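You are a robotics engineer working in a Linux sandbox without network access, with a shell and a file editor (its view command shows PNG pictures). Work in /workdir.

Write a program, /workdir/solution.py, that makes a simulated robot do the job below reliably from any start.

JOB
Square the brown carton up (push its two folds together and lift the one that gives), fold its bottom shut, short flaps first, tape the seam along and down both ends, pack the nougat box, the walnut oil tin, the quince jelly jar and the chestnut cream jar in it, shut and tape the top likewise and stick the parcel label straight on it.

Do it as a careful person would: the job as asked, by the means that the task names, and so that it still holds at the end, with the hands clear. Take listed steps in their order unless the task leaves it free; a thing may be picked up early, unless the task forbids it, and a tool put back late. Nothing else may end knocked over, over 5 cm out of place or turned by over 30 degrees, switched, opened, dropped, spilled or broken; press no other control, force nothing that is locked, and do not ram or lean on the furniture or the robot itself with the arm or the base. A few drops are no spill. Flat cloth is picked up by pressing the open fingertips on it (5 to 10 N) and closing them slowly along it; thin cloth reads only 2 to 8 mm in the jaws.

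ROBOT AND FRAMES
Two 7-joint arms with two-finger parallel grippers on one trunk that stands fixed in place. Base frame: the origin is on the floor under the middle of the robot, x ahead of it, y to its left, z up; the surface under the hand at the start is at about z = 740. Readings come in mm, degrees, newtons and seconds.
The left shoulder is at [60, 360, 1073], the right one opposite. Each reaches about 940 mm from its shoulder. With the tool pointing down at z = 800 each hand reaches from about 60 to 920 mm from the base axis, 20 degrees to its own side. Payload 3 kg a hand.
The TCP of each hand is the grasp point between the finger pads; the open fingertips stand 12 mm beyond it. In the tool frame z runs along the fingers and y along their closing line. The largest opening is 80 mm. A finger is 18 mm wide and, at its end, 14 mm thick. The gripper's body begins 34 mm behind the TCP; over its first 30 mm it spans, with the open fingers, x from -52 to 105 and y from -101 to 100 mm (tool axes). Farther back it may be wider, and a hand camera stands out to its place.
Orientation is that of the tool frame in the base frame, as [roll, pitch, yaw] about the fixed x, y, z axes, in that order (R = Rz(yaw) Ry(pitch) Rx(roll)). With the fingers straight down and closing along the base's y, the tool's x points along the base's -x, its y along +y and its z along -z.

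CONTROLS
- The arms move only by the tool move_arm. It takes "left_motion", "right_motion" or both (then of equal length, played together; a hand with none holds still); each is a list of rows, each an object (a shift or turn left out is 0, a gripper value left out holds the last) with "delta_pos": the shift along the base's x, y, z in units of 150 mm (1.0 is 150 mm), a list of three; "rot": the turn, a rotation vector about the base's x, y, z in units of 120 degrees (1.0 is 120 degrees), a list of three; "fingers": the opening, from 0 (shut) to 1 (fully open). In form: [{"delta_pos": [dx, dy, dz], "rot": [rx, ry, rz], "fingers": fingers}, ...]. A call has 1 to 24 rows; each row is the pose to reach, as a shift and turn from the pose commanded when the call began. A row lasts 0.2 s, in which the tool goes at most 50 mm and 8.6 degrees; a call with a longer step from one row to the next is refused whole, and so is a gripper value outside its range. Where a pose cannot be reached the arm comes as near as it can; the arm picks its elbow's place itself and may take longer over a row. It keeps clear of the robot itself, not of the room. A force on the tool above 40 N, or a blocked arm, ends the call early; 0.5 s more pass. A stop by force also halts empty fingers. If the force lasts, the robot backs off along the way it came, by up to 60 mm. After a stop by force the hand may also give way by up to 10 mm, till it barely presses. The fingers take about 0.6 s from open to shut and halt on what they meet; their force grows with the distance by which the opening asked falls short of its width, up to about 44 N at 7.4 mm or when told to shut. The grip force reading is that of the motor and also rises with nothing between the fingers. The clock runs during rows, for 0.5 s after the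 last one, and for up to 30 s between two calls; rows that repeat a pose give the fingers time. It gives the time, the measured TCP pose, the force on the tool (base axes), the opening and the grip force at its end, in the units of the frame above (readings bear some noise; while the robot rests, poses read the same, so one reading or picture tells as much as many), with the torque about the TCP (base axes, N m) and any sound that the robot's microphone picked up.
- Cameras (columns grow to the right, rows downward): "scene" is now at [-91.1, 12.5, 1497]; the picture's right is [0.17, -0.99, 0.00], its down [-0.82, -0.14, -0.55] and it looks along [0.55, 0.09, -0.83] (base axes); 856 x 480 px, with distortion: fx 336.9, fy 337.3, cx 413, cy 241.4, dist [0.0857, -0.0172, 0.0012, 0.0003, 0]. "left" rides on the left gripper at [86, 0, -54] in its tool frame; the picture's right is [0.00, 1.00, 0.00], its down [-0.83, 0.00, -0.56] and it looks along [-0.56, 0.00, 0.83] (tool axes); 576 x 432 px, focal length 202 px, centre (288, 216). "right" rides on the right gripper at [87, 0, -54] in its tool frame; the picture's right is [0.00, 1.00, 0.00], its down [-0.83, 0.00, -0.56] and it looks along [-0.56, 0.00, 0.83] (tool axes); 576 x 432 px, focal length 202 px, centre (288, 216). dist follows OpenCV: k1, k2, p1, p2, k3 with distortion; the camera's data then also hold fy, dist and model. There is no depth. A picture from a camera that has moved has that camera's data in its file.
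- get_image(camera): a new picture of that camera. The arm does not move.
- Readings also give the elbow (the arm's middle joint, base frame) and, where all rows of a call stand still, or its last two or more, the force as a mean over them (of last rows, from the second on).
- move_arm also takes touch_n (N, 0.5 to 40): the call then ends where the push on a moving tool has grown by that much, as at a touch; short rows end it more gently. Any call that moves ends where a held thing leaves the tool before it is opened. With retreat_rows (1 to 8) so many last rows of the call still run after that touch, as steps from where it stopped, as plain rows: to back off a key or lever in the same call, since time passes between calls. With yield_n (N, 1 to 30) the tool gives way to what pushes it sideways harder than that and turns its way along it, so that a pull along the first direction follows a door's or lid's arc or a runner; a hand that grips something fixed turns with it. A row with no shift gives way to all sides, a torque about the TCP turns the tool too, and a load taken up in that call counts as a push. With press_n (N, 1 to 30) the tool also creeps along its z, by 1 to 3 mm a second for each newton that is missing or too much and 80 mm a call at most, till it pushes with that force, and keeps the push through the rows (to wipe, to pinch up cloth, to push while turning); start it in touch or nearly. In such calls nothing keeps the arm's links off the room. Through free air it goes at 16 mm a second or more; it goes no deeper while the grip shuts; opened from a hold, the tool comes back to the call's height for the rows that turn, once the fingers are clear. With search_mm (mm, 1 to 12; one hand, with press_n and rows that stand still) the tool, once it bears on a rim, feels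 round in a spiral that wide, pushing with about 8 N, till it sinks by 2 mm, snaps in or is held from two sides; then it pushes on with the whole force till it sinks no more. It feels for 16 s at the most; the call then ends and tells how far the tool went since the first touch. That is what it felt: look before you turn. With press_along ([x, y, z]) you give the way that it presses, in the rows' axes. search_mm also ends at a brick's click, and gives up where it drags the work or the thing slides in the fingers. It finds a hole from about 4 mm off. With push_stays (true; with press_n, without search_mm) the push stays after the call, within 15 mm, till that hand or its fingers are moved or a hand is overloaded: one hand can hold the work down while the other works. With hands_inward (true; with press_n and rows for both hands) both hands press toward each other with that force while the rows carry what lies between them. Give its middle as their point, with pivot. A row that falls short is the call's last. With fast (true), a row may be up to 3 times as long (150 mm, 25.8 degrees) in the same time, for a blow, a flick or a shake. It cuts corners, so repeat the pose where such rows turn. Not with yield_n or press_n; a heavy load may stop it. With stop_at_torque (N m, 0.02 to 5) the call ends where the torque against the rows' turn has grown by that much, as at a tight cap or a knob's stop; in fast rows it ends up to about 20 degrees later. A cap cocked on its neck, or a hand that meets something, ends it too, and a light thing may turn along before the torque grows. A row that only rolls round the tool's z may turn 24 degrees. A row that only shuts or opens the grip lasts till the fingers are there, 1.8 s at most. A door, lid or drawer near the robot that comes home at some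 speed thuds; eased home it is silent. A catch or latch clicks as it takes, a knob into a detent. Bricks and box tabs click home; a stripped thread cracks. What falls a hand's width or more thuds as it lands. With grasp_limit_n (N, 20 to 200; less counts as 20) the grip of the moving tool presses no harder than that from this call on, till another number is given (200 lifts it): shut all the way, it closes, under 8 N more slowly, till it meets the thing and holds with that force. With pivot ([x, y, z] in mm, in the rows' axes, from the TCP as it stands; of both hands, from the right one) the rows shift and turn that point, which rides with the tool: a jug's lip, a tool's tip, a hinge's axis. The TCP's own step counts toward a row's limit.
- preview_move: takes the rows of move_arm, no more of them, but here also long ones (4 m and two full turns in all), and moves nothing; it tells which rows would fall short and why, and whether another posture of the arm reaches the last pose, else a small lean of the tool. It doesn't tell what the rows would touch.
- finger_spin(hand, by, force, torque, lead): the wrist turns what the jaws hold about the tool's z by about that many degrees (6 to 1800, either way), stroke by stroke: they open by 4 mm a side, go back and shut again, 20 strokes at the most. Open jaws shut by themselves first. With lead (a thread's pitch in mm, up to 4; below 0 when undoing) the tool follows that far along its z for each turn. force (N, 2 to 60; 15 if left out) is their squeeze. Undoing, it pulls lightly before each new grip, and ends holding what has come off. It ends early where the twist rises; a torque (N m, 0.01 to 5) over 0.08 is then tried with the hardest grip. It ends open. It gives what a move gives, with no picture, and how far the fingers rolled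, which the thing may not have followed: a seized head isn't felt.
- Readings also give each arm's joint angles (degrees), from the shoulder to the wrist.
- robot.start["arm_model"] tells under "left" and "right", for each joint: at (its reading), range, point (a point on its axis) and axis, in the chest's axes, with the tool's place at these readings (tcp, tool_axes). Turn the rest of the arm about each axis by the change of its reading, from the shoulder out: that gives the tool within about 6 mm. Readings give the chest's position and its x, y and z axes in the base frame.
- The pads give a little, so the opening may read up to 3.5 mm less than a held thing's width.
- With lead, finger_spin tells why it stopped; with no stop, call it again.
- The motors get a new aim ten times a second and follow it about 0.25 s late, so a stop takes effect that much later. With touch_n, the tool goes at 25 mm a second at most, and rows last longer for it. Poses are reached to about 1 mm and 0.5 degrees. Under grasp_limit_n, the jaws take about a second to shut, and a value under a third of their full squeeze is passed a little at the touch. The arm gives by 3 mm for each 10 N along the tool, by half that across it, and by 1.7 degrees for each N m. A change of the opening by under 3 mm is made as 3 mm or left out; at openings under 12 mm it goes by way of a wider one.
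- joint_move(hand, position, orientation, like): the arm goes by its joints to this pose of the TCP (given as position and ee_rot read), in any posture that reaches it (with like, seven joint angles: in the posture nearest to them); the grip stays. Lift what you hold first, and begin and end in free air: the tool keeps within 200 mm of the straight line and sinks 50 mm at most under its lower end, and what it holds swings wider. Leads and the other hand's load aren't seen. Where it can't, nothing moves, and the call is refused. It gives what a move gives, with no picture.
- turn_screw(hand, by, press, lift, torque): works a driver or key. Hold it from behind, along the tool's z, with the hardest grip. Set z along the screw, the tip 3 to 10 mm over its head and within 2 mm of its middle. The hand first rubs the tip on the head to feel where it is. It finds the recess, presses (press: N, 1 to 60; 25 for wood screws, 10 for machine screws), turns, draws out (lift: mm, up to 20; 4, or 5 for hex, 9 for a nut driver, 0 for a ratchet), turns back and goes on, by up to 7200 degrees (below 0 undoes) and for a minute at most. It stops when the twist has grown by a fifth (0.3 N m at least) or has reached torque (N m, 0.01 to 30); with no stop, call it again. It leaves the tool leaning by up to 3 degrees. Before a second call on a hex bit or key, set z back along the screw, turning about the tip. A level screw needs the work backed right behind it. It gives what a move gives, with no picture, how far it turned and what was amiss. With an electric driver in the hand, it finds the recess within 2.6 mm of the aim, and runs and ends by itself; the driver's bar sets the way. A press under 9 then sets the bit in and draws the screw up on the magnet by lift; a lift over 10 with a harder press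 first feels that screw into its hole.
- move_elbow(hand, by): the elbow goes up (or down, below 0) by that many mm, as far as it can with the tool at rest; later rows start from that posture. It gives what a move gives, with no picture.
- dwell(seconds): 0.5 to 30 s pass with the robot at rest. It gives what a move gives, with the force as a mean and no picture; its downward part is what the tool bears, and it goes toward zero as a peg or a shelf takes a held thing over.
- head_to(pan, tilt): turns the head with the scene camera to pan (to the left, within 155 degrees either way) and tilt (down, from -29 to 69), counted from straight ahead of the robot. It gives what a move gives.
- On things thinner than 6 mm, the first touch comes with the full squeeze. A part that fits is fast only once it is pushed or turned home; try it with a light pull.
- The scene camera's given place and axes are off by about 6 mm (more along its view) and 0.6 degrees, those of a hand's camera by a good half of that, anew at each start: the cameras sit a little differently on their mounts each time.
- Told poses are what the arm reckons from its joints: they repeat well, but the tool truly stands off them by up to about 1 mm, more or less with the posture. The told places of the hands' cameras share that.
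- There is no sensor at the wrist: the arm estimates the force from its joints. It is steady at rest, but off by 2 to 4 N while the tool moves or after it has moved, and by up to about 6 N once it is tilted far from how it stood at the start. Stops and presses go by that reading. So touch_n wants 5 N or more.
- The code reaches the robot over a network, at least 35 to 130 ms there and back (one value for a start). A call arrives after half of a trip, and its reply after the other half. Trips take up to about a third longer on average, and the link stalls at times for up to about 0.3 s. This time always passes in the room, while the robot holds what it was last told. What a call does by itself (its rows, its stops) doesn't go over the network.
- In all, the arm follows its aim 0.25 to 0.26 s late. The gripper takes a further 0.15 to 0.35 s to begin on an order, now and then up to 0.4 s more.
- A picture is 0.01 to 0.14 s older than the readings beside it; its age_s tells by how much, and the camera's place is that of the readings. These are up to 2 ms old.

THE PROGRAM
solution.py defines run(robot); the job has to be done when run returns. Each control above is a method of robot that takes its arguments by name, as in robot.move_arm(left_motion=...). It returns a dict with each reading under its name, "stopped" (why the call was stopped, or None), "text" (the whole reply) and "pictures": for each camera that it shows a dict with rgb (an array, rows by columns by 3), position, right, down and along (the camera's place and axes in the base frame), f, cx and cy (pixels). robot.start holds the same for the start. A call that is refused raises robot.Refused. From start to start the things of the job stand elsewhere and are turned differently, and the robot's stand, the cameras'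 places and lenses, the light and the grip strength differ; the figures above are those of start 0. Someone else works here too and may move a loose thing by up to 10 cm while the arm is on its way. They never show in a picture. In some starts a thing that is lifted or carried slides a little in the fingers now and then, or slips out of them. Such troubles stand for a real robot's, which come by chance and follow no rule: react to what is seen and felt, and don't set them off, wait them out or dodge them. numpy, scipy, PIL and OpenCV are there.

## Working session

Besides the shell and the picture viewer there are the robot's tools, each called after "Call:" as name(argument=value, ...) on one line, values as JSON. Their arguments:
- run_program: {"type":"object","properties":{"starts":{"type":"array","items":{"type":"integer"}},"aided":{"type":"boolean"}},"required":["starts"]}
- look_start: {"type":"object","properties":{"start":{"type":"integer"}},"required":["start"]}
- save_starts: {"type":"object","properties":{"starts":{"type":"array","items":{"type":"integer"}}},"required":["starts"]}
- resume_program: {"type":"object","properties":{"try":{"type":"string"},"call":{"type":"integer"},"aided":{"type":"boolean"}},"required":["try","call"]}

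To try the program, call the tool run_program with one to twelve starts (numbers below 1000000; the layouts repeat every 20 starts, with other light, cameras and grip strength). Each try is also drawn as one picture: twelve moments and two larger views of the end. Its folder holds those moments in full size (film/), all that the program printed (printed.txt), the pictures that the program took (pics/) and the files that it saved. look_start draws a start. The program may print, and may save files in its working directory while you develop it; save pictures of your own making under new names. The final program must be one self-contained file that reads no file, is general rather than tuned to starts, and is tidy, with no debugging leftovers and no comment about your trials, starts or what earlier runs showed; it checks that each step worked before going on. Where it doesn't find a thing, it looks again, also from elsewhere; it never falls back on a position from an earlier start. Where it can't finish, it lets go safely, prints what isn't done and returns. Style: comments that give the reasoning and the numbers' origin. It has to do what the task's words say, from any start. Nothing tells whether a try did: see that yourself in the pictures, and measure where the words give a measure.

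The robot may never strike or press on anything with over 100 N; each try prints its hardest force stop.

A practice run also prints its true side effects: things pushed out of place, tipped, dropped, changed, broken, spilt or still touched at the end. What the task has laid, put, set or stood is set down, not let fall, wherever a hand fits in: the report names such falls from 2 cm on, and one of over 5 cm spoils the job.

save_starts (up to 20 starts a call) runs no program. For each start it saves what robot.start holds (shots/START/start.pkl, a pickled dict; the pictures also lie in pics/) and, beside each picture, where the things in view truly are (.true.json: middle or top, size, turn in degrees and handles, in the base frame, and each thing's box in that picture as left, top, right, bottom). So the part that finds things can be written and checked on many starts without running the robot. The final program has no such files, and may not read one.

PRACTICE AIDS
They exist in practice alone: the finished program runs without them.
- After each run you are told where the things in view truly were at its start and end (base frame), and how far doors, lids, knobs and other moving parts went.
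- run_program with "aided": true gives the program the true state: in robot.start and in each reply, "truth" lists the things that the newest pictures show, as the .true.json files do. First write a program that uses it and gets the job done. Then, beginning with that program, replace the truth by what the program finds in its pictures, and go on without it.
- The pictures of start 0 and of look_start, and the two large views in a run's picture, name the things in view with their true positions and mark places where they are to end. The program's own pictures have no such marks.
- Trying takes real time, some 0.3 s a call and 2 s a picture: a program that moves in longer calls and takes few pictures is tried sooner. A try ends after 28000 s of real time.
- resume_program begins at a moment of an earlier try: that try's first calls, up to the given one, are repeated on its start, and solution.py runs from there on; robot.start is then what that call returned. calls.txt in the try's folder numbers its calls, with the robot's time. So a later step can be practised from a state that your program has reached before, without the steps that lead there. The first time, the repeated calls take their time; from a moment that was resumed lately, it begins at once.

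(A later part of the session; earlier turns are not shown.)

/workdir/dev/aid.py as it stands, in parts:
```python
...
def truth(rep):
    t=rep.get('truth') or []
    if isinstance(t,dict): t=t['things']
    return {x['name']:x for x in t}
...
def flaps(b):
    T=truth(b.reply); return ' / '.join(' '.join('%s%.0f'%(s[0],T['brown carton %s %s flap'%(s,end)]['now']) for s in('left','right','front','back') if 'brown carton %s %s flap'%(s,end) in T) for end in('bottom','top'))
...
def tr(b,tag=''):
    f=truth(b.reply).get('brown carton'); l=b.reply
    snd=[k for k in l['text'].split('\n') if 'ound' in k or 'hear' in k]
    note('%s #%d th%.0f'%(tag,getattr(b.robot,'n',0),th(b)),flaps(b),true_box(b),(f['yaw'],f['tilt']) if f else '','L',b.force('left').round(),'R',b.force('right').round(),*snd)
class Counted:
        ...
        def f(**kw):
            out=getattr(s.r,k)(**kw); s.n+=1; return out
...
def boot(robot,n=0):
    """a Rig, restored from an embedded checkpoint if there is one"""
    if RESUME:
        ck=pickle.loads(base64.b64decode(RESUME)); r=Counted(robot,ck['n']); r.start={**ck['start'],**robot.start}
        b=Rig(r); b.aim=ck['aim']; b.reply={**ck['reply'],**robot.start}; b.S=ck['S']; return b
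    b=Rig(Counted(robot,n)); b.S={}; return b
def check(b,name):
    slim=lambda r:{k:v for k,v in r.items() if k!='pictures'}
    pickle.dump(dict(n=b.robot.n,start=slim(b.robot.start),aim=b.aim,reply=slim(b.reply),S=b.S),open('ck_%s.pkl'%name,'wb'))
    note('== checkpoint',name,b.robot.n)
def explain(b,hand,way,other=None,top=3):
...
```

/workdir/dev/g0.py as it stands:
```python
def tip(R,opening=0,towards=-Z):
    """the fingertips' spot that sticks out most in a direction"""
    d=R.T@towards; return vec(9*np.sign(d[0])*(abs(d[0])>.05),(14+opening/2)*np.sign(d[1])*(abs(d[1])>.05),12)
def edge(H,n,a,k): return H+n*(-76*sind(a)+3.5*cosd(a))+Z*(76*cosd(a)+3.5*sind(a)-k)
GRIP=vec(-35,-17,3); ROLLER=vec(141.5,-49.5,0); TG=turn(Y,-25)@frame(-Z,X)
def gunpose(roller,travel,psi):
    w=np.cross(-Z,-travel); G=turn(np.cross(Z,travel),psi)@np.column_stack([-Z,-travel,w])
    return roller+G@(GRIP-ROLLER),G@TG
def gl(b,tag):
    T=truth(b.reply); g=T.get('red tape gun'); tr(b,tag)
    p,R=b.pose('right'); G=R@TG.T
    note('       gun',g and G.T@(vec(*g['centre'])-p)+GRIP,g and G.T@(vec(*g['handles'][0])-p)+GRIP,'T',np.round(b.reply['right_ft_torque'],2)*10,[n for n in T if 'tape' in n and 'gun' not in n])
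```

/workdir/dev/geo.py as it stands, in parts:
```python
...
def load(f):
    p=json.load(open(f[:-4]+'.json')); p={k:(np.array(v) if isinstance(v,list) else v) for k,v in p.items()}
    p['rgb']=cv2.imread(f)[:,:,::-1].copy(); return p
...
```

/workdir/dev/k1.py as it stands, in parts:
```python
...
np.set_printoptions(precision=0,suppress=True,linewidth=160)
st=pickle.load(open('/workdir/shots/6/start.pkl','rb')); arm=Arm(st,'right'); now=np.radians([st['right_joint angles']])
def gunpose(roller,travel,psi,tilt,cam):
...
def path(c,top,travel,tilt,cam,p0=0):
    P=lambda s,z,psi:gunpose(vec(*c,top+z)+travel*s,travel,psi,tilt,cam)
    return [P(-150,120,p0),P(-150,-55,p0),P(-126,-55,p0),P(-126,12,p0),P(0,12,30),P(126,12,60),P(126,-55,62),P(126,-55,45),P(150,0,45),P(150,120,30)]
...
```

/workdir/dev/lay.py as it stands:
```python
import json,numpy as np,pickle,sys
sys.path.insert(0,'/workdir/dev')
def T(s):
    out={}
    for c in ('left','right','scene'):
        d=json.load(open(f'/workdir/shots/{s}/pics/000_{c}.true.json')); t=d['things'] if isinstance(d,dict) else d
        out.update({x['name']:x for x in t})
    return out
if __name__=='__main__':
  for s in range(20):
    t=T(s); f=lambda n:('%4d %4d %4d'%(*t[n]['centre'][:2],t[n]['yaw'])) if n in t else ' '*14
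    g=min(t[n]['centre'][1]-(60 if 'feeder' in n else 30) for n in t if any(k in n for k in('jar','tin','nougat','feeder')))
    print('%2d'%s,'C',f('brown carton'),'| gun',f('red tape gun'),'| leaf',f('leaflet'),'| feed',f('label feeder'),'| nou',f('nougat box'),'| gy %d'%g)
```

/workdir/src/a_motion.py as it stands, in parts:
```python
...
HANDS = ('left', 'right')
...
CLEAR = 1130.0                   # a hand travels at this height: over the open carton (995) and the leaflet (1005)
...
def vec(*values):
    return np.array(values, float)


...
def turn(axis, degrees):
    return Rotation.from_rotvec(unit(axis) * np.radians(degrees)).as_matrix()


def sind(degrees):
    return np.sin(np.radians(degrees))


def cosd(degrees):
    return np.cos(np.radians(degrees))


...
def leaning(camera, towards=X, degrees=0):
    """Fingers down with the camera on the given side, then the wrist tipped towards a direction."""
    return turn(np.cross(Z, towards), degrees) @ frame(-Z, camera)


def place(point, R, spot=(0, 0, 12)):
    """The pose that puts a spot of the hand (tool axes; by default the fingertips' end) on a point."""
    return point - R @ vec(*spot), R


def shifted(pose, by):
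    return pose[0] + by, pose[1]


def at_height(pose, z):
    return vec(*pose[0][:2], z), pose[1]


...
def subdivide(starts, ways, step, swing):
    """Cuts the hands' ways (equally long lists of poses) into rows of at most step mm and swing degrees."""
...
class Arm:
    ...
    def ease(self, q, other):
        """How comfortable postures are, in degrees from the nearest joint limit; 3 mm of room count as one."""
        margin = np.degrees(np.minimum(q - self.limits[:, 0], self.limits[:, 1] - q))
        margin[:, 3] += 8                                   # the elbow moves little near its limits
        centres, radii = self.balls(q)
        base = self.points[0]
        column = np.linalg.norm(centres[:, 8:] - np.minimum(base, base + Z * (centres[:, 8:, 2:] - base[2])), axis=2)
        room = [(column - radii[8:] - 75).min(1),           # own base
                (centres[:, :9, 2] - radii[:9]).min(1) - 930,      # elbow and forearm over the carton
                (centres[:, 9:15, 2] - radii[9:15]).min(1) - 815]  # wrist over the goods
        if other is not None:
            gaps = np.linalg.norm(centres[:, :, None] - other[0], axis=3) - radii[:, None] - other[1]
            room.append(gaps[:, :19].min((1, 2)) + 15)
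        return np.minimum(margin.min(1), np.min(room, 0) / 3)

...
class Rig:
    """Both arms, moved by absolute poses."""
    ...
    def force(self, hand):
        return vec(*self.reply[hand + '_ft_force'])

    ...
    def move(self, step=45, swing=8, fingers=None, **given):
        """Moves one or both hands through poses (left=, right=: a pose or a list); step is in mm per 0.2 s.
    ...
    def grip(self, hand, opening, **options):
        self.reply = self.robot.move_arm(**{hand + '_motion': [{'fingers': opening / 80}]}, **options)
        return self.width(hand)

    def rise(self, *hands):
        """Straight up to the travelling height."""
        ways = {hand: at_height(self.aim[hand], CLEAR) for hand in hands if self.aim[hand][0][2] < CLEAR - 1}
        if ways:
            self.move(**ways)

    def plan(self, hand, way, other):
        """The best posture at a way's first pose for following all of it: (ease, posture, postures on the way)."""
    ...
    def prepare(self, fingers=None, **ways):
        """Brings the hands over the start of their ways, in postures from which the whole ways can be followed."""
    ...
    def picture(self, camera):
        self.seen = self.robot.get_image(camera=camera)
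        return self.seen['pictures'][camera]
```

Call:
resume_program(try="054_start6", call=232, aided=true)

```text
start 6: the program ran to its end; ended at 513 s after 47 calls; force stops 0; side effects: none; picture: runs/057_start6/film.png
truly, at the start (base frame, mm): brown carton middle [485.0, -125.0, 742.0], turned -90.0 degrees; nougat box middle [549.0, 222.0, 757.0], turned -14.0 degrees; brown carton inside top [440.0, -125.0, 818.0], turned -90.0 degrees; walnut oil tin middle [487.0, 105.0, 773.0], turned -118.0 degrees; quince jelly jar middle [373.0, 29.0, 771.0], turned -16.0 degrees; chestnut cream jar middle [436.0, 193.0, 771.0], turned 61.0 degrees; parcel label middle [593.0, 110.0, 815.0], turned -90.0 degrees; brown carton back top flap middle [574.0, -275.0, 751.0], turned to 0.0 degrees (shut 90.0, open 0.0); brown carton back wall middle [485.0, -275.0, 751.0], turned to 178.0 degrees (shut 90.0, open 0.0); label feeder middle [631.0, 110.0, 777.0], turned -90.0 degrees; leaflet middle [834.0, -200.0, 873.0], turned -90.0 degrees; brown carton front top flap middle [574.0, -125.0, 742.0], turned to 0.0 degrees (shut 90.0, open 0.0); brown carton left top flap middle [570.0, -90.0, 748.0], turned to 0.0 degrees (shut 90.0, open 0.0); brown carton back bottom flap middle [396.0, -275.0, 751.0], turned to 0.0 degrees (shut 90.0, open 0.0); brown carton left wall middle [485.0, -90.0, 748.0], turned to 2.0 degrees (shut 90.0, open 0.0); red tape gun middle [514.0, -526.0, 769.0], turned 10.0 degrees
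truly, at the end (base frame, mm): brown carton middle [584.0, -248.0, 866.0], turned 89.0 degrees; nougat box middle [549.0, 222.0, 757.0], turned -14.0 degrees; brown carton inside top [508.0, -247.0, 911.0], turned 89.0 degrees; walnut oil tin middle [487.0, 105.0, 773.0], turned -118.0 degrees; quince jelly jar middle [373.0, 29.0, 771.0], turned -16.0 degrees; chestnut cream jar middle [436.0, 193.0, 771.0], turned 61.0 degrees; brown carton right wall middle [510.0, -135.0, 866.0], turned to 90.1 degrees (shut 90.0, open 0.0); brown carton left wall middle [505.0, -359.0, 866.0], turned to 90.1 degrees (shut 90.0, open 0.0); brown carton right bottom flap middle [509.0, -173.0, 913.0], turned to 89.8 degrees (shut 90.0, open 0.0); brown carton left bottom flap middle [506.0, -320.0, 913.0], turned to 89.8 degrees (shut 90.0, open 0.0); brown carton right top flap middle [510.0, -135.0, 782.0], turned to 0.0 degrees (shut 90.0, open 0.0); brown carton left top flap middle [505.0, -359.0, 782.0], turned to -0.0 degrees (shut 90.0, open 0.0); brown carton front bottom flap middle [546.0, -247.0, 917.0], turned to 90.1 degrees (shut 90.0, open 0.0); brown carton back bottom flap middle [469.0, -246.0, 918.0], turned to 88.7 degrees (shut 90.0, open 0.0); brown carton back wall middle [431.0, -246.0, 866.0], turned to 89.9 degrees (shut 90.0, open 0.0); brown carton front top flap middle [584.0, -248.0, 778.0], turned to 0.9 degrees (shut 90.0, open 0.0)
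truly, parts that move: brown carton back top flap turns from 90 (shut) to 0 (open) degrees: 0 at the start, 0 to 0.6 on the way, 0.6 at the end; brown carton back wall turns from 90 (shut) to 0 (open) degrees: 178 at the start, 89.9 to 178 on the way, 89.9 at the end; brown carton front top flap turns from 90 (shut) to 0 (open) degrees: 0 at the start, 0 to 0.9 on the way, 0.9 at the end; brown carton left top flap turns from 90 (shut) to 0 (open) degrees: 0 at the start, 0 to 0 on the way, -0 at the end; brown carton back bottom flap turns from 90 (shut) to 0 (open) degrees: 0 at the start, 0 to 88.7 on the way, 88.7 at the end; brown carton left wall turns from 90 (shut) to 0 (open) degrees: 2 at the start, 2 to 90.1 on the way, 90.1 at the end; brown carton left bottom flap turns from 90 (shut) to 0 (open) degrees: 89.9 at the start, 89.8 to 89.9 on the way, 89.8 at the end; brown carton right bottom flap turns from 90 (shut) to 0 (open) degrees: 89.9 at the start, 89.8 to 89.9 on the way, 89.8 at the end
```

```bash
cd /workdir; dev/show | grep -v '^swing' | sed 's/th90.*\[ 5/[ 5/'
```

```text
plan right 24 [-13. -15.  -5. 128.  33.  80. -28.]
plan left 24 [ 41.   4.  -0. 113.  38.  46.  18.]
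back35 #238 [ 508.5 -247.   867. ] (89.0, 90) L [0. 9. 1.] R [ 0. -6.  1.]
   lift #239 [ 509. -247.  882.] (89.0, 90) L [ 0.  8. -2.] R [-0. -5.  0.]
back45open #244 [ 508.5 -247.   867. ] (89.0, 90) L [ 1. 12.  1.] R [ -1. -10.   1.]
   lift #245 [ 508.5 -247.   881. ] (89.0, 90) L [-1. 10. -3.] R [-0. -6.  0.]
back60open #250 [ 508.5 -247.   867. ] (89.0, 90) L [ 2. 11. -1.] R [-2. -7.  1.]
   lift #251 [ 508.5 -246.5  881. ] (89.0, 90) L [ 1. 11. -4.] R [ 0. -8. -1.]
plan right 7 [-30.  -2.  -1. 126.  60. 104. -43.]
plan left 7 [ 30.   4.   5. 121.  97.  53. -32.]
back75 #260 [ 508. -247.  867.] (89.0, 90) L [ 1. 10.  1.] R [ 0. -9.  0.]
   lift #261 [ 507.5 -247.   881. ] (89.0, 90) L [ 2.  8. -1.] R [-0. -8. -1.]
plan right 5 [-36.   4.   4. 127.  68. 113.  45.]
plan left 5 [ 36.   7.  -3. 123. 112.  66.  45.]
end90 #270 [ 508.  -247.5  866. ] (89.0, 90) L [-0. 12.  2.] R [  0. -10.  -1.]
   lift #271 [ 508.  -247.5  880. ] (89.0, 90) L [ 1. 11. -3.] R [ -1. -10.  -0.]
edge80 #276 [ 508. -247.  866.] (88.0, 90) L [ 0. 12.  1.] R [  0. -11.   2.]
   lift #277 [ 508. -247.  881.] (88.0, 90) L [ 1. 11. -2.] R [ 0. -9. -1.]
```

```bash
cd /workdir
cat > dev/h6.py <<'E'
def quarter(b,c,u,h0,h1,contact,K=5,g=50):
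    """rolls the top away from the robot; contact: offset from the walls' centre at the start"""
    def S(a,k,lift):
        Q=turn(u,-a); mid=vec(*c[:2],740+h0*cosd(a)+h1*sind(a)+lift); o={}
        for hand,s in (('left',-1),('right',1)):
            out=u*s; R=Q@turn(u,45)@leaning(-X,out,g); o[hand]=place(mid+Q@contact+out*(113.5-k),R,tip(R,80,-out))
        return o
    steps=[S(0,-20,0),S(0,-3,0),S(0,K,0),S(0,K,5)]+[S(a,K,5) for a in range(10,91,10)]+[S(90,K,0),S(90,-20,0)]
    W=lambda i,j:{h:[s[h] for s in steps[i:j]] for h in HANDS}
    b.prepare(fingers=80,**W(0,99))
    for i,j,step in ((0,1,45),(1,2,8),(2,3,2),(3,4,3),(4,7,12),(7,10,12),(10,13,12),(13,14,3),(14,15,6)):
        b.move(step=step,swing=5,**W(i,j)); tr(b,'q%d'%j)
    b.rise('left','right')
def run(robot):
    b=boot(robot)
    c,u=vec(508,-247,866),turn(Z,-91)@X
    quarter(b,c,u,126,78.5,vec(0,0,0)); check(b,'lying'); b.picture('scene')
    quarter(b,c,u,78.5,54.5,-X*25+Z*20); check(b,'upright'); b.picture('scene')
E
dev/rs 54 spun src/a_motion.py dev/aid.py dev/g0.py dev/h6.py
```

```text
054_start6 call 232
```

Call:
resume_program(try="054_start6", call=232, aided=true)

```text
start 6: the program crashed; ended at 437 s after 0 calls; force stops 0; side effects: none; picture: runs/058_start6/film.png
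truly, at the start (base frame, mm): brown carton middle [485.0, -125.0, 742.0], turned -90.0 degrees; nougat box middle [549.0, 222.0, 757.0], turned -14.0 degrees; brown carton inside top [440.0, -125.0, 818.0], turned -90.0 degrees; walnut oil tin middle [487.0, 105.0, 773.0], turned -118.0 degrees; quince jelly jar middle [373.0, 29.0, 771.0], turned -16.0 degrees; chestnut cream jar middle [436.0, 193.0, 771.0], turned 61.0 degrees; parcel label middle [593.0, 110.0, 815.0], turned -90.0 degrees; brown carton back top flap middle [574.0, -275.0, 751.0], turned to 0.0 degrees (shut 90.0, open 0.0); brown carton back wall middle [485.0, -275.0, 751.0], turned to 178.0 degrees (shut 90.0, open 0.0); label feeder middle [631.0, 110.0, 777.0], turned -90.0 degrees; leaflet middle [834.0, -200.0, 873.0], turned -90.0 degrees; brown carton front top flap middle [574.0, -125.0, 742.0], turned to 0.0 degrees (shut 90.0, open 0.0); brown carton left top flap middle [570.0, -90.0, 748.0], turned to 0.0 degrees (shut 90.0, open 0.0); brown carton back bottom flap middle [396.0, -275.0, 751.0], turned to 0.0 degrees (shut 90.0, open 0.0); brown carton left wall middle [485.0, -90.0, 748.0], turned to 2.0 degrees (shut 90.0, open 0.0); red tape gun middle [514.0, -526.0, 769.0], turned 10.0 degrees
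truly, at the end (base frame, mm): brown carton middle [585.0, -248.0, 866.0], turned 89.0 degrees; nougat box middle [549.0, 222.0, 757.0], turned -14.0 degrees; brown carton inside top [508.0, -247.0, 911.0], turned 89.0 degrees; walnut oil tin middle [487.0, 105.0, 773.0], turned -118.0 degrees; quince jelly jar middle [373.0, 29.0, 771.0], turned -16.0 degrees; chestnut cream jar middle [436.0, 193.0, 771.0], turned 61.0 degrees; parcel label middle [593.0, 110.0, 815.0], turned -90.0 degrees; brown carton left bottom flap middle [507.0, -321.0, 913.0], turned to 89.9 degrees (shut 90.0, open 0.0); brown carton right bottom flap middle [509.0, -174.0, 913.0], turned to 89.9 degrees (shut 90.0, open 0.0); brown carton back bottom flap middle [469.0, -247.0, 918.0], turned to 88.7 degrees (shut 90.0, open 0.0); brown carton front bottom flap middle [547.0, -247.0, 917.0], turned to 90.2 degrees (shut 90.0, open 0.0); brown carton left wall middle [507.0, -359.0, 866.0], turned to 90.1 degrees (shut 90.0, open 0.0); brown carton right wall middle [509.0, -136.0, 866.0], turned to 90.1 degrees (shut 90.0, open 0.0); brown carton back wall middle [431.0, -247.0, 866.0], turned to 89.9 degrees (shut 90.0, open 0.0); brown carton left top flap middle [507.0, -359.0, 782.0], turned to -0.0 degrees (shut 90.0, open 0.0); brown carton right top flap middle [509.0, -136.0, 782.0], turned to 0.0 degrees (shut 90.0, open 0.0)
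truly, parts that move: brown carton back top flap turns from 90 (shut) to 0 (open) degrees: 0 at the start, 0 to 0 on the way, 0 at the end; brown carton back wall turns from 90 (shut) to 0 (open) degrees: 178 at the start, 89.9 to 178 on the way, 89.9 at the end; brown carton front top flap turns from 90 (shut) to 0 (open) degrees: 0 at the start, 0 to 0 on the way, 0 at the end; brown carton left top flap turns from 90 (shut) to 0 (open) degrees: 0 at the start, 0 to 0 on the way, -0 at the end; brown carton back bottom flap turns from 90 (shut) to 0 (open) degrees: 0 at the start, 0 to 88.7 on the way, 88.7 at the end; brown carton left wall turns from 90 (shut) to 0 (open) degrees: 2 at the start, 2 to 90.1 on the way, 90.1 at the end; brown carton left bottom flap turns from 90 (shut) to 0 (open) degrees: 89.9 at the start, 89.9 to 89.9 on the way, 89.9 at the end; brown carton right bottom flap turns from 90 (shut) to 0 (open) degrees: 89.9 at the start, 89.9 to 89.9 on the way, 89.9 at the end
Traceback (most recent call last):
  File "solution.py", line 364, in run
    quarter(b,c,u,126,78.5,vec(0,0,0)); check(b,'lying'); b.picture('scene')
    ~~~~~~~^^^^^^^^^^^^^^^^^^^^^^^^^^^
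  File "solution.py", line 357, in quarter
    b.prepare(fingers=80,**W(0,99))
    ~~~~~~~~~^^^^^^^^^^^^^^^^^^^^^^
  File "solution.py", line 254, in prepare
    raise Trouble(f'the {hand} arm has no posture for this step')
<run_path>.Trouble: the right arm has no posture for this step
```

```bash
cd /workdir; CROP=300,60,700,330 dev/show 2 1.3 2 | grep -v '^swing' | sed 's/th90.*\[ \([45]\)/[ \1/'
```

```text
plan right -10 [-27. -16.  -0. 139.  69.  72. -82.]
```

View /workdir/v/a.jpg

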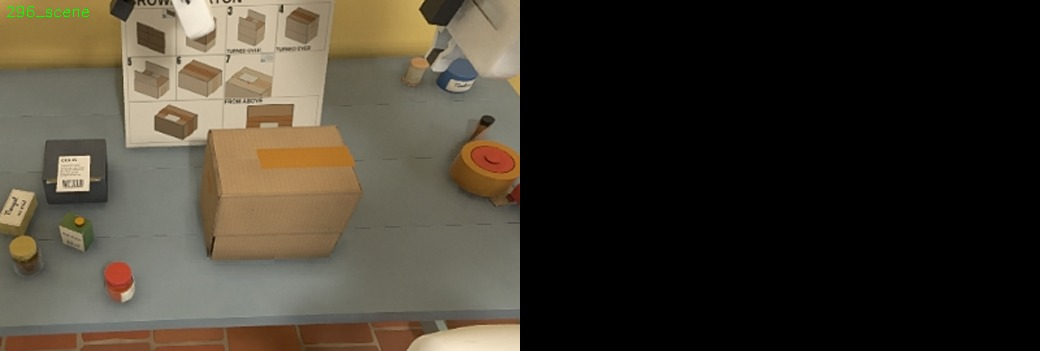

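```bash
cd /workdir; cat dev/dry.py; cat > /tmp/t1.py <<'E'
import pickle,sys,os
os.chdir('/tmp')
src=''.join(open('/workdir/'+f).read() for f in('src/a_motion.py','dev/aid.py','dev/g0.py'))
exec(src)
note=print
class R: start=pickle.load(open('/workdir/shots/6/start.pkl','rb'))
b=Rig(R)
def ways(c,h0,h1,contact,g,az,cam):
    u=-Y; W={h:[] for h in HANDS}
    for a in range(0,91,15):
        Q=turn(u,-a); mid=vec(*c,740+h0*cosd(a)+h1*sind(a))
        for hand,s in (('left',-1),('right',1)):
            out=u*s; R=Q@turn(u,az)@leaning(cam,out,g); W[hand].append(place(mid+Q@contact+out*108,R,tip(R,80,-out)))
    return W
W=ways((508,-247),126,78.5,vec(0,0,0),50,45,-X)
explain(b,'right',W['right'],top=2); explain(b,'left',W['left'],top=2)
for c in ((508,-247),(450,-305),(330,-200),(600,-300),(580,-150)):
  for g in (45,60):
    out=[]
    for az in (30,45,60):
      for cam in (-X,X):
        W=ways(c,126,78.5,vec(0,0,0),g,az,cam); e=[]
        for h in HANDS:
            rows=subdivide({h:W[h][0]},{h:W[h]},60,12)[h]; e.append(round(max(-99,b.plan(h,rows,[None]*len(rows))[0])))
        out.append(e)
    print(c,g,out)
E
python3 /tmp/t1.py
```

```text
"""kinematics-only stand-in for the robot: dry.py [start] runs solution.py for reachability"""
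import sys,pickle,runpy,os,numpy as np
sys.path.insert(0,'/workdir/src'); sys.path.insert(0,'/workdir/dev')
from a_motion import Arm,HANDS,Rotation
import lay
class Dry:
    class Refused(Exception): pass
    def __init__(s,n):
        s.start=pickle.load(open(f'/workdir/shots/{n}/start.pkl','rb')); s.start['truth']=list(lay.T(n).values())
        s.arm={h:Arm(s.start,h) for h in HANDS}; s.q={h:np.radians([s.start[h+'_joint angles']]) for h in HANDS}
        s.cmd={h:(np.array(s.start[h+'_position']),Rotation.from_euler('xyz',s.start[h+'_ee_rot'],degrees=True).as_matrix()) for h in HANDS}
        s.w={h:80 for h in HANDS}
    def rep(s,text=''):
        r=dict(s.start,text=text,stopped=None)
        for h in HANDS:
            r[h+'_position']=list(s.cmd[h][0]); r[h+'_ee_rot']=list(Rotation.from_matrix(s.cmd[h][1]).as_euler('xyz',degrees=True)); r[h+'_joint angles']=list(np.degrees(s.q[h][0])); r[h+'_gripper_width']=s.w[h]
        return r
    def move_arm(s,**kw):
        t=''
        for h in HANDS:
            p0,R0=s.cmd[h]
            for row in kw.get(h+'_motion',[]):
                s.cmd[h]=(p0+150*np.array(row.get('delta_pos',[0,0,0])),Rotation.from_rotvec(120*np.array(row.get('rot',[0,0,0.])),degrees=True).as_matrix()@R0)
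                s.q[h],miss=s.arm[h].solve(s.q[h],s.cmd[h],4)
                if miss[0]>2: t='%s out of reach %s'%(h,np.degrees(s.q[h][0]).round())
                if 'fingers' in row: s.w[h]=80*row['fingers']
        return s.rep(t)
    def joint_move(s,hand,position,orientation,like):
        s.cmd[hand]=(np.array(position),Rotation.from_euler('xyz',orientation,degrees=True).as_matrix()); s.q[hand]=np.radians([like]); return s.rep()
    def __getattr__(s,k): return lambda **kw:s.rep()
if __name__=='__main__':
    os.makedirs('/tmp/dry',exist_ok=True); os.chdir('/tmp/dry')
    try: runpy.run_path('/workdir/solution.py')['run'](Dry(int(sys.argv[1]) if sys.argv[1:] else 6))
    except Exception as e:
        import traceback; print(''.join(traceback.format_exception(e)[-3:]))
    os.system('grep -e ^plan log.txt')
plan? right -10 first [-97.  60.  69. 146.  29.  16. -88.] worst row 12/13 -10 [-56.  46.  36. 116.  12.  76.  -4.] [ 484.2 -398.9  794.7] [-0.5  0.8 -0.5]
plan? right -10 first [  83.  -61. -111.  146.   26.   16.  -86.] worst row 12/13 -10 [ 123.  -47. -143.  116.   12.   76.   -3.] [ 484.2 -398.9  794.7] [-0.5  0.8 -0.5]
plan? left -10 first [  20.   35.   22.  115.  154.   29. -140.] worst row 12/13 -10 [  3.  51.  35. 107.  54.  47.   5.] [484.2 -95.1 794.7] [-0.5 -0.8 -0.5]
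plan? left -10 first [  25.   34.   17.  115.  153.   30. -137.] worst row 12/13 -10 [  6.  50.  31. 106.  57.  49.   3.] [484.2 -95.1 794.7] [-0.5 -0.8 -0.5]
(508, -247) 45 [[-10, -10], [-10, -10], [-7, -8], [-23, -11], [-99, -5], [-99, -99]]
(508, -247) 60 [[-16, -16], [-16, -16], [-15, -15], [-99, -99], [-14, -15], [-99, -99]]
(450, -305) 45 [[-10, -10], [-10, -10], [-7, -8], [-99, -7], [-99, -5], [-99, -5]]
(450, -305) 60 [[-16, -16], [-99, -19], [-15, -15], [-99, -15], [-14, -15], [-26, -15]]
(330, -200) 45 [[-10, -10], [-10, -10], [-99, -8], [-99, -12], [-99, -5], [-99, -5]]
(330, -200) 60 [[-16, -16], [-99, -17], [-15, -15], [-28, -15], [-14, -15], [-15, -15]]
(600, -300) 45 [[-10, -10], [-10, -10], [-7, -8], [-8, -15], [-5, -5], [-99, -99]]
(600, -300) 60 [[-16, -16], [-16, -17], [-15, -15], [-22, -99], [-14, -15], [-32, -99]]
(580, -150) 45 [[-10, -10], [-10, -10], [-7, -8], [-21, -8], [-5, -5], [-99, -23]]
(580, -150) 60 [[-16, -16], [-16, -16], [-15, -15], [-21, -99], [-14, -15], [-31, -99]]
```

```bash
cd /workdir; sed -i 's/min(1) - 815\]/min(1) - 760]/' src/a_motion.py; python3 - <<'E'
s=open('dev/h6.py').read()
s=s.replace("K=5,g=50","K=5,g=48").replace("R=Q@turn(u,45)@","R=Q@turn(u,45 if s<0 else 30)@")
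open('dev/h6.py','w').write(s)
E
dev/rs 54 spun src/a_motion.py dev/aid.py dev/g0.py dev/h6.py
```

```text
054_start6 call 232
```

Call:
resume_program(try="054_start6", call=232, aided=true)

```text
start 6: the program ran to its end; ended at 488 s after 28 calls; force stops 0; side effects: none; picture: runs/059_start6/film.png
truly, at the start (base frame, mm): brown carton middle [485.0, -125.0, 742.0], turned -90.0 degrees; nougat box middle [549.0, 222.0, 757.0], turned -14.0 degrees; brown carton inside top [440.0, -125.0, 818.0], turned -90.0 degrees; walnut oil tin middle [487.0, 105.0, 773.0], turned -118.0 degrees; quince jelly jar middle [373.0, 29.0, 771.0], turned -16.0 degrees; chestnut cream jar middle [436.0, 193.0, 771.0], turned 61.0 degrees; parcel label middle [593.0, 110.0, 815.0], turned -90.0 degrees; brown carton back top flap middle [574.0, -275.0, 751.0], turned to 0.0 degrees (shut 90.0, open 0.0); brown carton back wall middle [485.0, -275.0, 751.0], turned to 178.0 degrees (shut 90.0, open 0.0); label feeder middle [631.0, 110.0, 777.0], turned -90.0 degrees; leaflet middle [834.0, -200.0, 873.0], turned -90.0 degrees; brown carton front top flap middle [574.0, -125.0, 742.0], turned to 0.0 degrees (shut 90.0, open 0.0); brown carton left top flap middle [570.0, -90.0, 748.0], turned to 0.0 degrees (shut 90.0, open 0.0); brown carton back bottom flap middle [396.0, -275.0, 751.0], turned to 0.0 degrees (shut 90.0, open 0.0); brown carton left wall middle [485.0, -90.0, 748.0], turned to 2.0 degrees (shut 90.0, open 0.0); red tape gun middle [514.0, -526.0, 769.0], turned 10.0 degrees
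truly, at the end (base frame, mm): brown carton middle [432.0, -245.0, 792.0], turned 89.0 degrees; nougat box middle [549.0, 222.0, 757.0], turned -14.0 degrees; brown carton inside top [509.0, -247.0, 750.0], turned 89.0 degrees; walnut oil tin middle [487.0, 105.0, 773.0], turned -118.0 degrees; quince jelly jar middle [373.0, 29.0, 771.0], turned -16.0 degrees; chestnut cream jar middle [436.0, 193.0, 771.0], turned 61.0 degrees; parcel label middle [593.0, 110.0, 815.0], turned -90.0 degrees; brown carton right top flap middle [509.0, -135.0, 879.0], turned to 0.0 degrees (shut 90.0, open 0.0); brown carton left top flap middle [504.0, -359.0, 879.0], turned to -0.0 degrees (shut 90.0, open 0.0); brown carton back top flap middle [583.0, -249.0, 885.0], turned to 0.9 degrees (shut 90.0, open 0.0); brown carton front top flap middle [430.0, -245.0, 881.0], turned to 1.3 degrees (shut 90.0, open 0.0); brown carton right wall middle [511.0, -135.0, 794.0], turned to 90.1 degrees (shut 90.0, open 0.0); brown carton left wall middle [506.0, -359.0, 794.0], turned to 90.1 degrees (shut 90.0, open 0.0); brown carton back wall middle [585.0, -249.0, 796.0], turned to 89.9 degrees (shut 90.0, open 0.0); brown carton right bottom flap middle [511.0, -174.0, 747.0], turned to 89.8 degrees (shut 90.0, open 0.0); brown carton left bottom flap middle [508.0, -321.0, 747.0], turned to 89.8 degrees (shut 90.0, open 0.0)
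truly, parts that move: brown carton back top flap turns from 90 (shut) to 0 (open) degrees: 0 at the start, 0 to 0.9 on the way, 0.9 at the end; brown carton back wall turns from 90 (shut) to 0 (open) degrees: 178 at the start, 89.9 to 178 on the way, 89.9 at the end; brown carton front top flap turns from 90 (shut) to 0 (open) degrees: 0 at the start, -0.1 to 1.4 on the way, 1.3 at the end; brown carton left top flap turns from 90 (shut) to 0 (open) degrees: 0 at the start, 0 to 0 on the way, -0 at the end; brown carton back bottom flap turns from 90 (shut) to 0 (open) degrees: 0 at the start, 0 to 88.7 on the way, 88.7 at the end; brown carton left wall turns from 90 (shut) to 0 (open) degrees: 2 at the start, 2 to 90.1 on the way, 90.1 at the end; brown carton left bottom flap turns from 90 (shut) to 0 (open) degrees: 89.9 at the start, 89.8 to 89.9 on the way, 89.8 at the end; brown carton right bottom flap turns from 90 (shut) to 0 (open) degrees: 89.9 at the start, 89.8 to 89.9 on the way, 89.8 at the end
```

```bash
cd /workdir; CROP=300,60,700,330 dev/show 2 1.3 2 | grep -v '^swing' | sed 's/th90.*\[ \([45]\)/[ \1/'
```

```text
plan right 7 [-23. -16.  -4. 136.  57.  74. -64.]
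plan left 10 [ 49.   1.  -3. 121. 105.  11. -74.]
q1 #236 [ 508.  -247.5  866. ] (89.0, 90) L [ 0. -1. -2.] R [-0.  2.  2.]
q2 #237 [ 508.  -247.5  866. ] (89.0, 90) L [ 0.  2. -2.] R [0. 0. 1.]
q3 #238 [ 508.5 -247.   866.5] (89.0, 90) L [ 0. 10.  1.] R [-1. -8.  1.]
q4 #239 [ 508.  -247.   870.5] (89.0, 90) L [ 1. 10. -2.] R [-0. -8.  2.]
q7 #240 [ 509.5 -247.   893. ] (89.0, 61) L [ 1. 11. -0.] R [-0. -8.  0.]
q10 #241 [ 509.  -247.   875.5] (89.0, 31) L [-1.  8.  1.] R [-1. -6.  1.]
q13 #242 [ 510.  -247.   822.5] (89.0, 2) L [-0.  9.  0.] R [-0. -9. -1.]
q14 #243 [ 510.5 -247.   819.5] (89.0, 1) L [ 1. 11.  4.] R [ 2. -7.  3.]
q15 #244 [ 509.  -247.5  818.5] (89.0, 0) L [-1. -1.  2.] R [0. 0. 0.]
== checkpoint lying 245
plan right 7 [-24. -20.  -4. 139.  56.  75. -64.]
plan left 7 [ 49.  -2.  -0. 124. 109.   9. -77.]
q1 #250 [ 509.  -247.5  818.5] (89.0, 0) L [ 2.  2. -4.] R [0. 1. 2.]
q2 #251 [ 509.  -247.5  818.5] (89.0, 0) L [-1.  1.  0.] R [-1. -0.  2.]
q3 #252 [ 510.  -247.5  819. ] (89.0, 0) L [1. 9. 0.] R [ 0. -8.  1.]
q4 #253 [ 510.  -247.5  822.5] (89.0, 0) L [ 2. 10. -4.] R [ 0. -9.  0.]
q7 #254 [ 510.  -247.5  839. ] (89.0, 30) L [ 3. 11. -2.] R [ 0. -7.  2.]
q10 #255 [ 509.5 -247.5  829.5] (89.0, 60) L [ 1.  8. -1.] R [-0. -8.  1.]
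q13 #256 [ 509. -247.  797.] (89.0, 89) L [2. 8. 1.] R [ 0. -9. -2.]
q14 #257 [ 509.5 -248.   794.5] (89.0, 90) L [ 0. 10.  6.] R [ 1. -9.  0.]
q15 #258 [ 508.5 -247.   794. ] (89.0, 89) L [ 1. -3. -1.] R [0. 1. 1.]
== checkpoint upright 259
```

View /workdir/v/a.jpg

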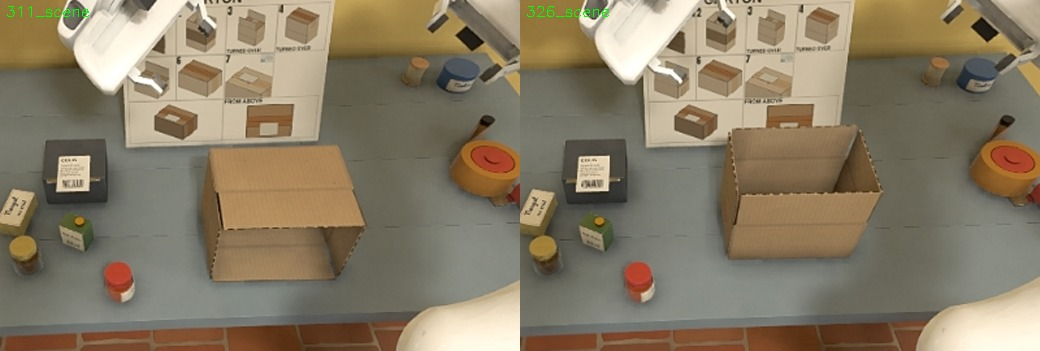

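```bash
cd /workdir
cat > dev/h8.py <<'E'
def tp(b,tag):
    T=truth(b.reply); f=T.get('brown carton'); note(tag,flaps(b).split('/')[1],f and (f['centre'],f['yaw'],f['tilt']),'L',b.force('left').round(),'R',b.force('right').round(),[k for k in b.reply['text'].split('\n') if 'hear' in k])
def run(robot):
    b=boot(robot)
    c,u=vec(508.5,-247,740),turn(Z,-91)@X; v=np.cross(Z,u)
    RL=leaning(-v,-u,0); hold=(c-u*111.7+Z*(177-12),leaning(-v,-v,20))
    def arc(s,a,r=58):
        R=leaning(u,u,15); n=v*s
        return place(c+u*50+n*(75+r*sind(a))+Z*(105+r*cosd(a)),R,tip(R,0,n-Z))
    way=lambda s:[shifted(arc(s,-10),Z*50)]+[arc(s,a) for a in range(-10,101,10)]
    b.prepare(left=[hold],right=way(1)+way(-1)[:1]+way(-1)) if 0 else None
    b.prepare(right=[(vec(500,-500,CLEAR),leaning(u))])
    b.prepare(fingers=30,left=[hold]); b.move(left=shifted(hold,Z*40)); b.move(left=hold,step=10); b.grip('left',0); b.move(left=shifted(hold,-Z*4),step=2); tp(b,'held')
    b.prepare(fingers=0,right=[shifted(way(1)[0],u*200)]+way(1)+way(-1)[:1]+way(-1))
    for s in (1,-1):
        w=way(s); b.move(right=at_height(w[0],1000)); b.move(right=w[0]); b.move(right=w[1],step=15)
        for i in (2,5,8,11): b.move(right=w[i:i+3],step=8); tp(b,'a%d'%min(100,i*10))
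        b.move(right=[w[8],w[5],w[2],w[0]],step=15); tp(b,'rest')
    b.move(right=shifted(w[0],u*200+Z*100)); b.move(left=hold,step=2); b.grip('left',30); b.rise('left','right'); tp(b,'end'); check(b,'splayed'); b.picture('scene')
E
dev/rs 59 upright src/a_motion.py dev/aid.py dev/g0.py dev/h8.py
```

```text
059_start6 call 259
```

Call:
resume_program(try="059_start6", call=259, aided=true)

```text
start 6: the program ran to its end; ended at 538 s after 30 calls; force stops 0; side effects: none; picture: runs/060_start6/film.png
truly, at the start (base frame, mm): brown carton middle [485.0, -125.0, 742.0], turned -90.0 degrees; nougat box middle [549.0, 222.0, 757.0], turned -14.0 degrees; brown carton inside top [440.0, -125.0, 818.0], turned -90.0 degrees; walnut oil tin middle [487.0, 105.0, 773.0], turned -118.0 degrees; quince jelly jar middle [373.0, 29.0, 771.0], turned -16.0 degrees; chestnut cream jar middle [436.0, 193.0, 771.0], turned 61.0 degrees; parcel label middle [593.0, 110.0, 815.0], turned -90.0 degrees; brown carton back top flap middle [574.0, -275.0, 751.0], turned to 0.0 degrees (shut 90.0, open 0.0); brown carton back wall middle [485.0, -275.0, 751.0], turned to 178.0 degrees (shut 90.0, open 0.0); label feeder middle [631.0, 110.0, 777.0], turned -90.0 degrees; leaflet middle [834.0, -200.0, 873.0], turned -90.0 degrees; brown carton front top flap middle [574.0, -125.0, 742.0], turned to 0.0 degrees (shut 90.0, open 0.0); brown carton left top flap middle [570.0, -90.0, 748.0], turned to 0.0 degrees (shut 90.0, open 0.0); brown carton back bottom flap middle [396.0, -275.0, 751.0], turned to 0.0 degrees (shut 90.0, open 0.0); brown carton left wall middle [485.0, -90.0, 748.0], turned to 2.0 degrees (shut 90.0, open 0.0); red tape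 gun middle [514.0, -526.0, 769.0], turned 10.0 degrees
truly, at the end (base frame, mm): brown carton middle [430.0, -245.0, 792.0], turned 89.0 degrees; nougat box middle [549.0, 222.0, 757.0], turned -14.0 degrees; brown carton inside top [506.0, -246.0, 748.0], turned 89.0 degrees; walnut oil tin middle [487.0, 105.0, 773.0], turned -118.0 degrees; quince jelly jar middle [373.0, 29.0, 771.0], turned -16.0 degrees; chestnut cream jar middle [436.0, 193.0, 771.0], turned 61.0 degrees; parcel label middle [593.0, 110.0, 815.0], turned -90.0 degrees; brown carton right top flap middle [508.0, -135.0, 877.0], turned to -0.2 degrees (shut 90.0, open 0.0); brown carton left top flap middle [505.0, -358.0, 877.0], turned to -0.0 degrees (shut 90.0, open 0.0); brown carton back top flap middle [612.0, -248.0, 869.0], turned to -48.0 degrees (shut 90.0, open 0.0); brown carton front top flap middle [400.0, -245.0, 867.0], turned to -50.1 degrees (shut 90.0, open 0.0); brown carton right wall middle [508.0, -135.0, 792.0], turned to 90.1 degrees (shut 90.0, open 0.0); brown carton back wall middle [583.0, -248.0, 793.0], turned to 89.9 degrees (shut 90.0, open 0.0); brown carton left wall middle [505.0, -358.0, 792.0], turned to 90.1 degrees (shut 90.0, open 0.0); brown carton right bottom flap middle [507.0, -173.0, 746.0], turned to 89.7 degrees (shut 90.0, open 0.0); brown carton back bottom flap middle [545.0, -247.0, 742.0], turned to 89.9 degrees (shut 90.0, open 0.0)
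truly, parts that move: brown carton back top flap turns from 90 (shut) to 0 (open) degrees: 0 at the start, -96.6 to 0.9 on the way, -48 at the end; brown carton back wall turns from 90 (shut) to 0 (open) degrees: 178 at the start, 89.9 to 178 on the way, 89.9 at the end; brown carton front top flap turns from 90 (shut) to 0 (open) degrees: 0 at the start, -101.1 to 1.4 on the way, -50.1 at the end; brown carton left top flap turns from 90 (shut) to 0 (open) degrees: 0 at the start, 0 to 0 on the way, -0 at the end; brown carton back bottom flap turns from 90 (shut) to 0 (open) degrees: 0 at the start, 0 to 89.9 on the way, 89.9 at the end; brown carton left wall turns from 90 (shut) to 0 (open) degrees: 2 at the start, 2 to 90.1 on the way, 90.1 at the end; brown carton left bottom flap turns from 90 (shut) to 0 (open) degrees: 89.9 at the start, 89.7 to 89.9 on the way, 89.7 at the end; brown carton right bottom flap turns from 90 (shut) to 0 (open) degrees: 89.9 at the start, 89.7 to 89.9 on the way, 89.7 at the end
```

```bash
cd /workdir; CROP=300,60,700,330 dev/show 2 1.3 1 | grep -v '^swing'
```

```text
plan right 24 [ -17.  -17.   -0.  128.   -0.   69. -107.]
plan left 24 [ 46.  12.   5.  98. -19.  58.  59.]
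held  l-0 r0 f1 b1 ([432.0, -246.0, 792.0], 89.0, 89) L [-1.  3.  6.] R [-0.  1.  1.] []
plan right 13 [ -17.   -6.   -2.  116.   14.   75. -113.]
a20  l-0 r-0 f1 b-14 ([435.0, -248.0, 793.0], 90.0, 90) L [ 4. -0.  5.] R [-6.  4.  5.] []
a50  l-0 r-1 f1 b-41 ([435.0, -251.0, 794.0], 91.0, 90) L [ 5. -1.  5.] R [-2.  4.  9.] []
a80  l-0 r-1 f1 b-74 ([433.0, -249.0, 793.0], 91.0, 90) L [ 3. -0.  5.] R [0. 2. 7.] []
a100  l-0 r-0 f1 b-97 ([432.0, -248.0, 793.0], 90.0, 90) L [ 3. -1.  4.] R [ 1.  2. 10.] []
rest  l-0 r-0 f1 b-48 ([430.0, -247.0, 793.0], 89.0, 90) L [-0. -1.  4.] R [1. 0. 1.] []
a20  l-0 r-0 f-10 b-48 ([427.0, -247.0, 792.0], 88.0, 90) L [-2.  0.  6.] R [5. 1. 5.] []
a50  l-0 r-0 f-40 b-48 ([427.0, -247.0, 792.0], 88.0, 90) L [-2.  1.  7.] R [1. 2. 9.] []
a80  l-0 r-0 f-76 b-48 ([428.0, -247.0, 792.0], 88.0, 90) L [1. 1. 6.] R [-3.  1.  8.] []
a100  l-0 r-0 f-101 b-48 ([429.0, -247.0, 792.0], 89.0, 90) L [1. 0. 5.] R [-4.  0. 11.] []
rest  l-0 r-0 f-50 b-48 ([430.0, -247.0, 792.0], 89.0, 90) L [-2.  0.  3.] R [-1.  0. -0.] []
end  l-0 r-0 f-50 b-48 ([430.0, -245.0, 792.0], 89.0, 90) L [-2.  2. -1.] R [-0.  1. -0.] []
== checkpoint splayed 288
```

```bash
cd /workdir
cat dev/lay.py | head -20; python3 - <<'E'
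import sys; sys.path.insert(0,'dev')
import lay,numpy as np
names=['nougat box','walnut oil tin','quince jelly jar','chestnut cream jar','label feeder']
for n in range(20):
    T=lay.T(n); s='%2d '%n
    for k in names:
        t=T.get(k); s+=('%4d %4d %4d |'%(*t['centre'][:2],t['yaw'])) if t else ' '*15+'|'
    c=T.get('brown carton'); 
    print(s, c and (c['centre'][:2],c['yaw']))
print([ (k,lay.T(6)[k]['size']) for k in names])
E
```

```text
import json,numpy as np,pickle,sys
sys.path.insert(0,'/workdir/dev')
def T(s):
    out={}
    for c in ('left','right','scene'):
        d=json.load(open(f'/workdir/shots/{s}/pics/000_{c}.true.json')); t=d['things'] if isinstance(d,dict) else d
        out.update({x['name']:x for x in t})
    return out
if __name__=='__main__':
  for s in range(20):
    t=T(s); f=lambda n:('%4d %4d %4d'%(*t[n]['centre'][:2],t[n]['yaw'])) if n in t else ' '*14
    g=min(t[n]['centre'][1]-(60 if 'feeder' in n else 30) for n in t if any(k in n for k in('jar','tin','nougat','feeder')))
    print('%2d'%s,'C',f('brown carton'),'| gun',f('red tape gun'),'| leaf',f('leaflet'),'| feed',f('label feeder'),'| nou',f('nougat box'),'| gy %d'%g)
 0  260  105 -107 | 510  254  -23 | 346  102  167 | 334  205  157 | 506  142  -79 | ([420.0, -57.0], -92.0)
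 1  369  122   90 | 412  -15   83 | 268  227   79 | 279   25  -78 | 484  137  -78 | ([409.0, -202.0], -98.0)
 2  454  354   41 | 437  119   15 | 351  124  138 | 348  247 -177 | 601  149  -75 | None
 3  510  194  128 | 547   72  -87 | 422   58 -117 | 396  141   -4 | 672  131 -115 | ([559.0, -110.0], -111.0)
 4  411  174  -61 | 371   79 -101 | 264  184  156 | 355  313  -39 | 531  160  -90 | ([385.0, -75.0], -90.0)
 5  380   33  178 | 429  -63    1 | 284   11  -72 | 342  148   40 | 577   32  -68 | ([389.0, -236.0], -78.0)
 6  549  222  -14 | 487  105 -118 | 373   29  -16 | 436  193   61 | 631  110  -90 | ([485.0, -125.0], -90.0)
 7  330  257  119 | 427  104  -80 | 328   80   30 | 431  268   85 | 587  139  -82 | ([421.0, -110.0], -64.0)
 8  417  208   -9 | 427   12  -22 | 473   93  105 | 363  110  141 | 625  121  -93 | ([558.0, -106.0], -74.0)
 9  557  164  108 | 568   49   64 | 472  117   51 | 472  238 -177 | 681  110  -90 | ([535.0, -125.0], -90.0)
10  280  222 -166 | 450  -11 -171 | 378   68  121 | 289   86   14 | 573  132 -101 | None
11  551  262   19 | 328   67   89 | 387  186   -7 | 310  165 -106 | 576   76  -84 | ([425.0, -163.0], -66.0)
12  301  184   35 | 491  358   97 | 284  272 -173 | 343  407  -53 | 431  171  -95 | ([356.0, -67.0], -91.0)
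13  505   42  -88 | 653   49  -62 | 424   49  -25 | 472  179  -13 | 635  194  -77 | ([505.0, -144.0], -99.0)
14  349   55   97 | 287   76  100 | 496  162   -3 | 259  161  148 | 531   60  -90 | None
15  538   51  -99 | 598  160  -86 | 450    1  -47 | 445  171   69 | 680   37  -65 | ([488.0, -181.0], -96.0)
16  395  267   75 | 292  268  108 | 290  110  -90 | 390  139  113 | 531  160  -90 | ([385.0, -75.0], -90.0)
17  374  145  -99 | 482  168  150 | 427  378 -137 | 539  259  123 |               | ([525.0, -28.0], -81.0)
18  608  236 -176 | 439   30 -167 | 475  275 -117 | 482  122  -70 | 698  105  -90 | ([535.0, -176.0], -71.0)
19  628  192 -124 | 710  -11  135 | 561    6 -175 | 623   78   85 | 774  144  -97 | ([682.0, -180.0], -85.0)
[('nougat box', [85.0, 45.0, 34.0]), ('walnut oil tin', [52.0, 36.0, 67.0]), ('quince jelly jar', [52.0, 52.0, 62.0]), ('chestnut cream jar', [52.0, 52.0, 62.0]), ('label feeder', [120.0, 118.0, 75.0])]
```

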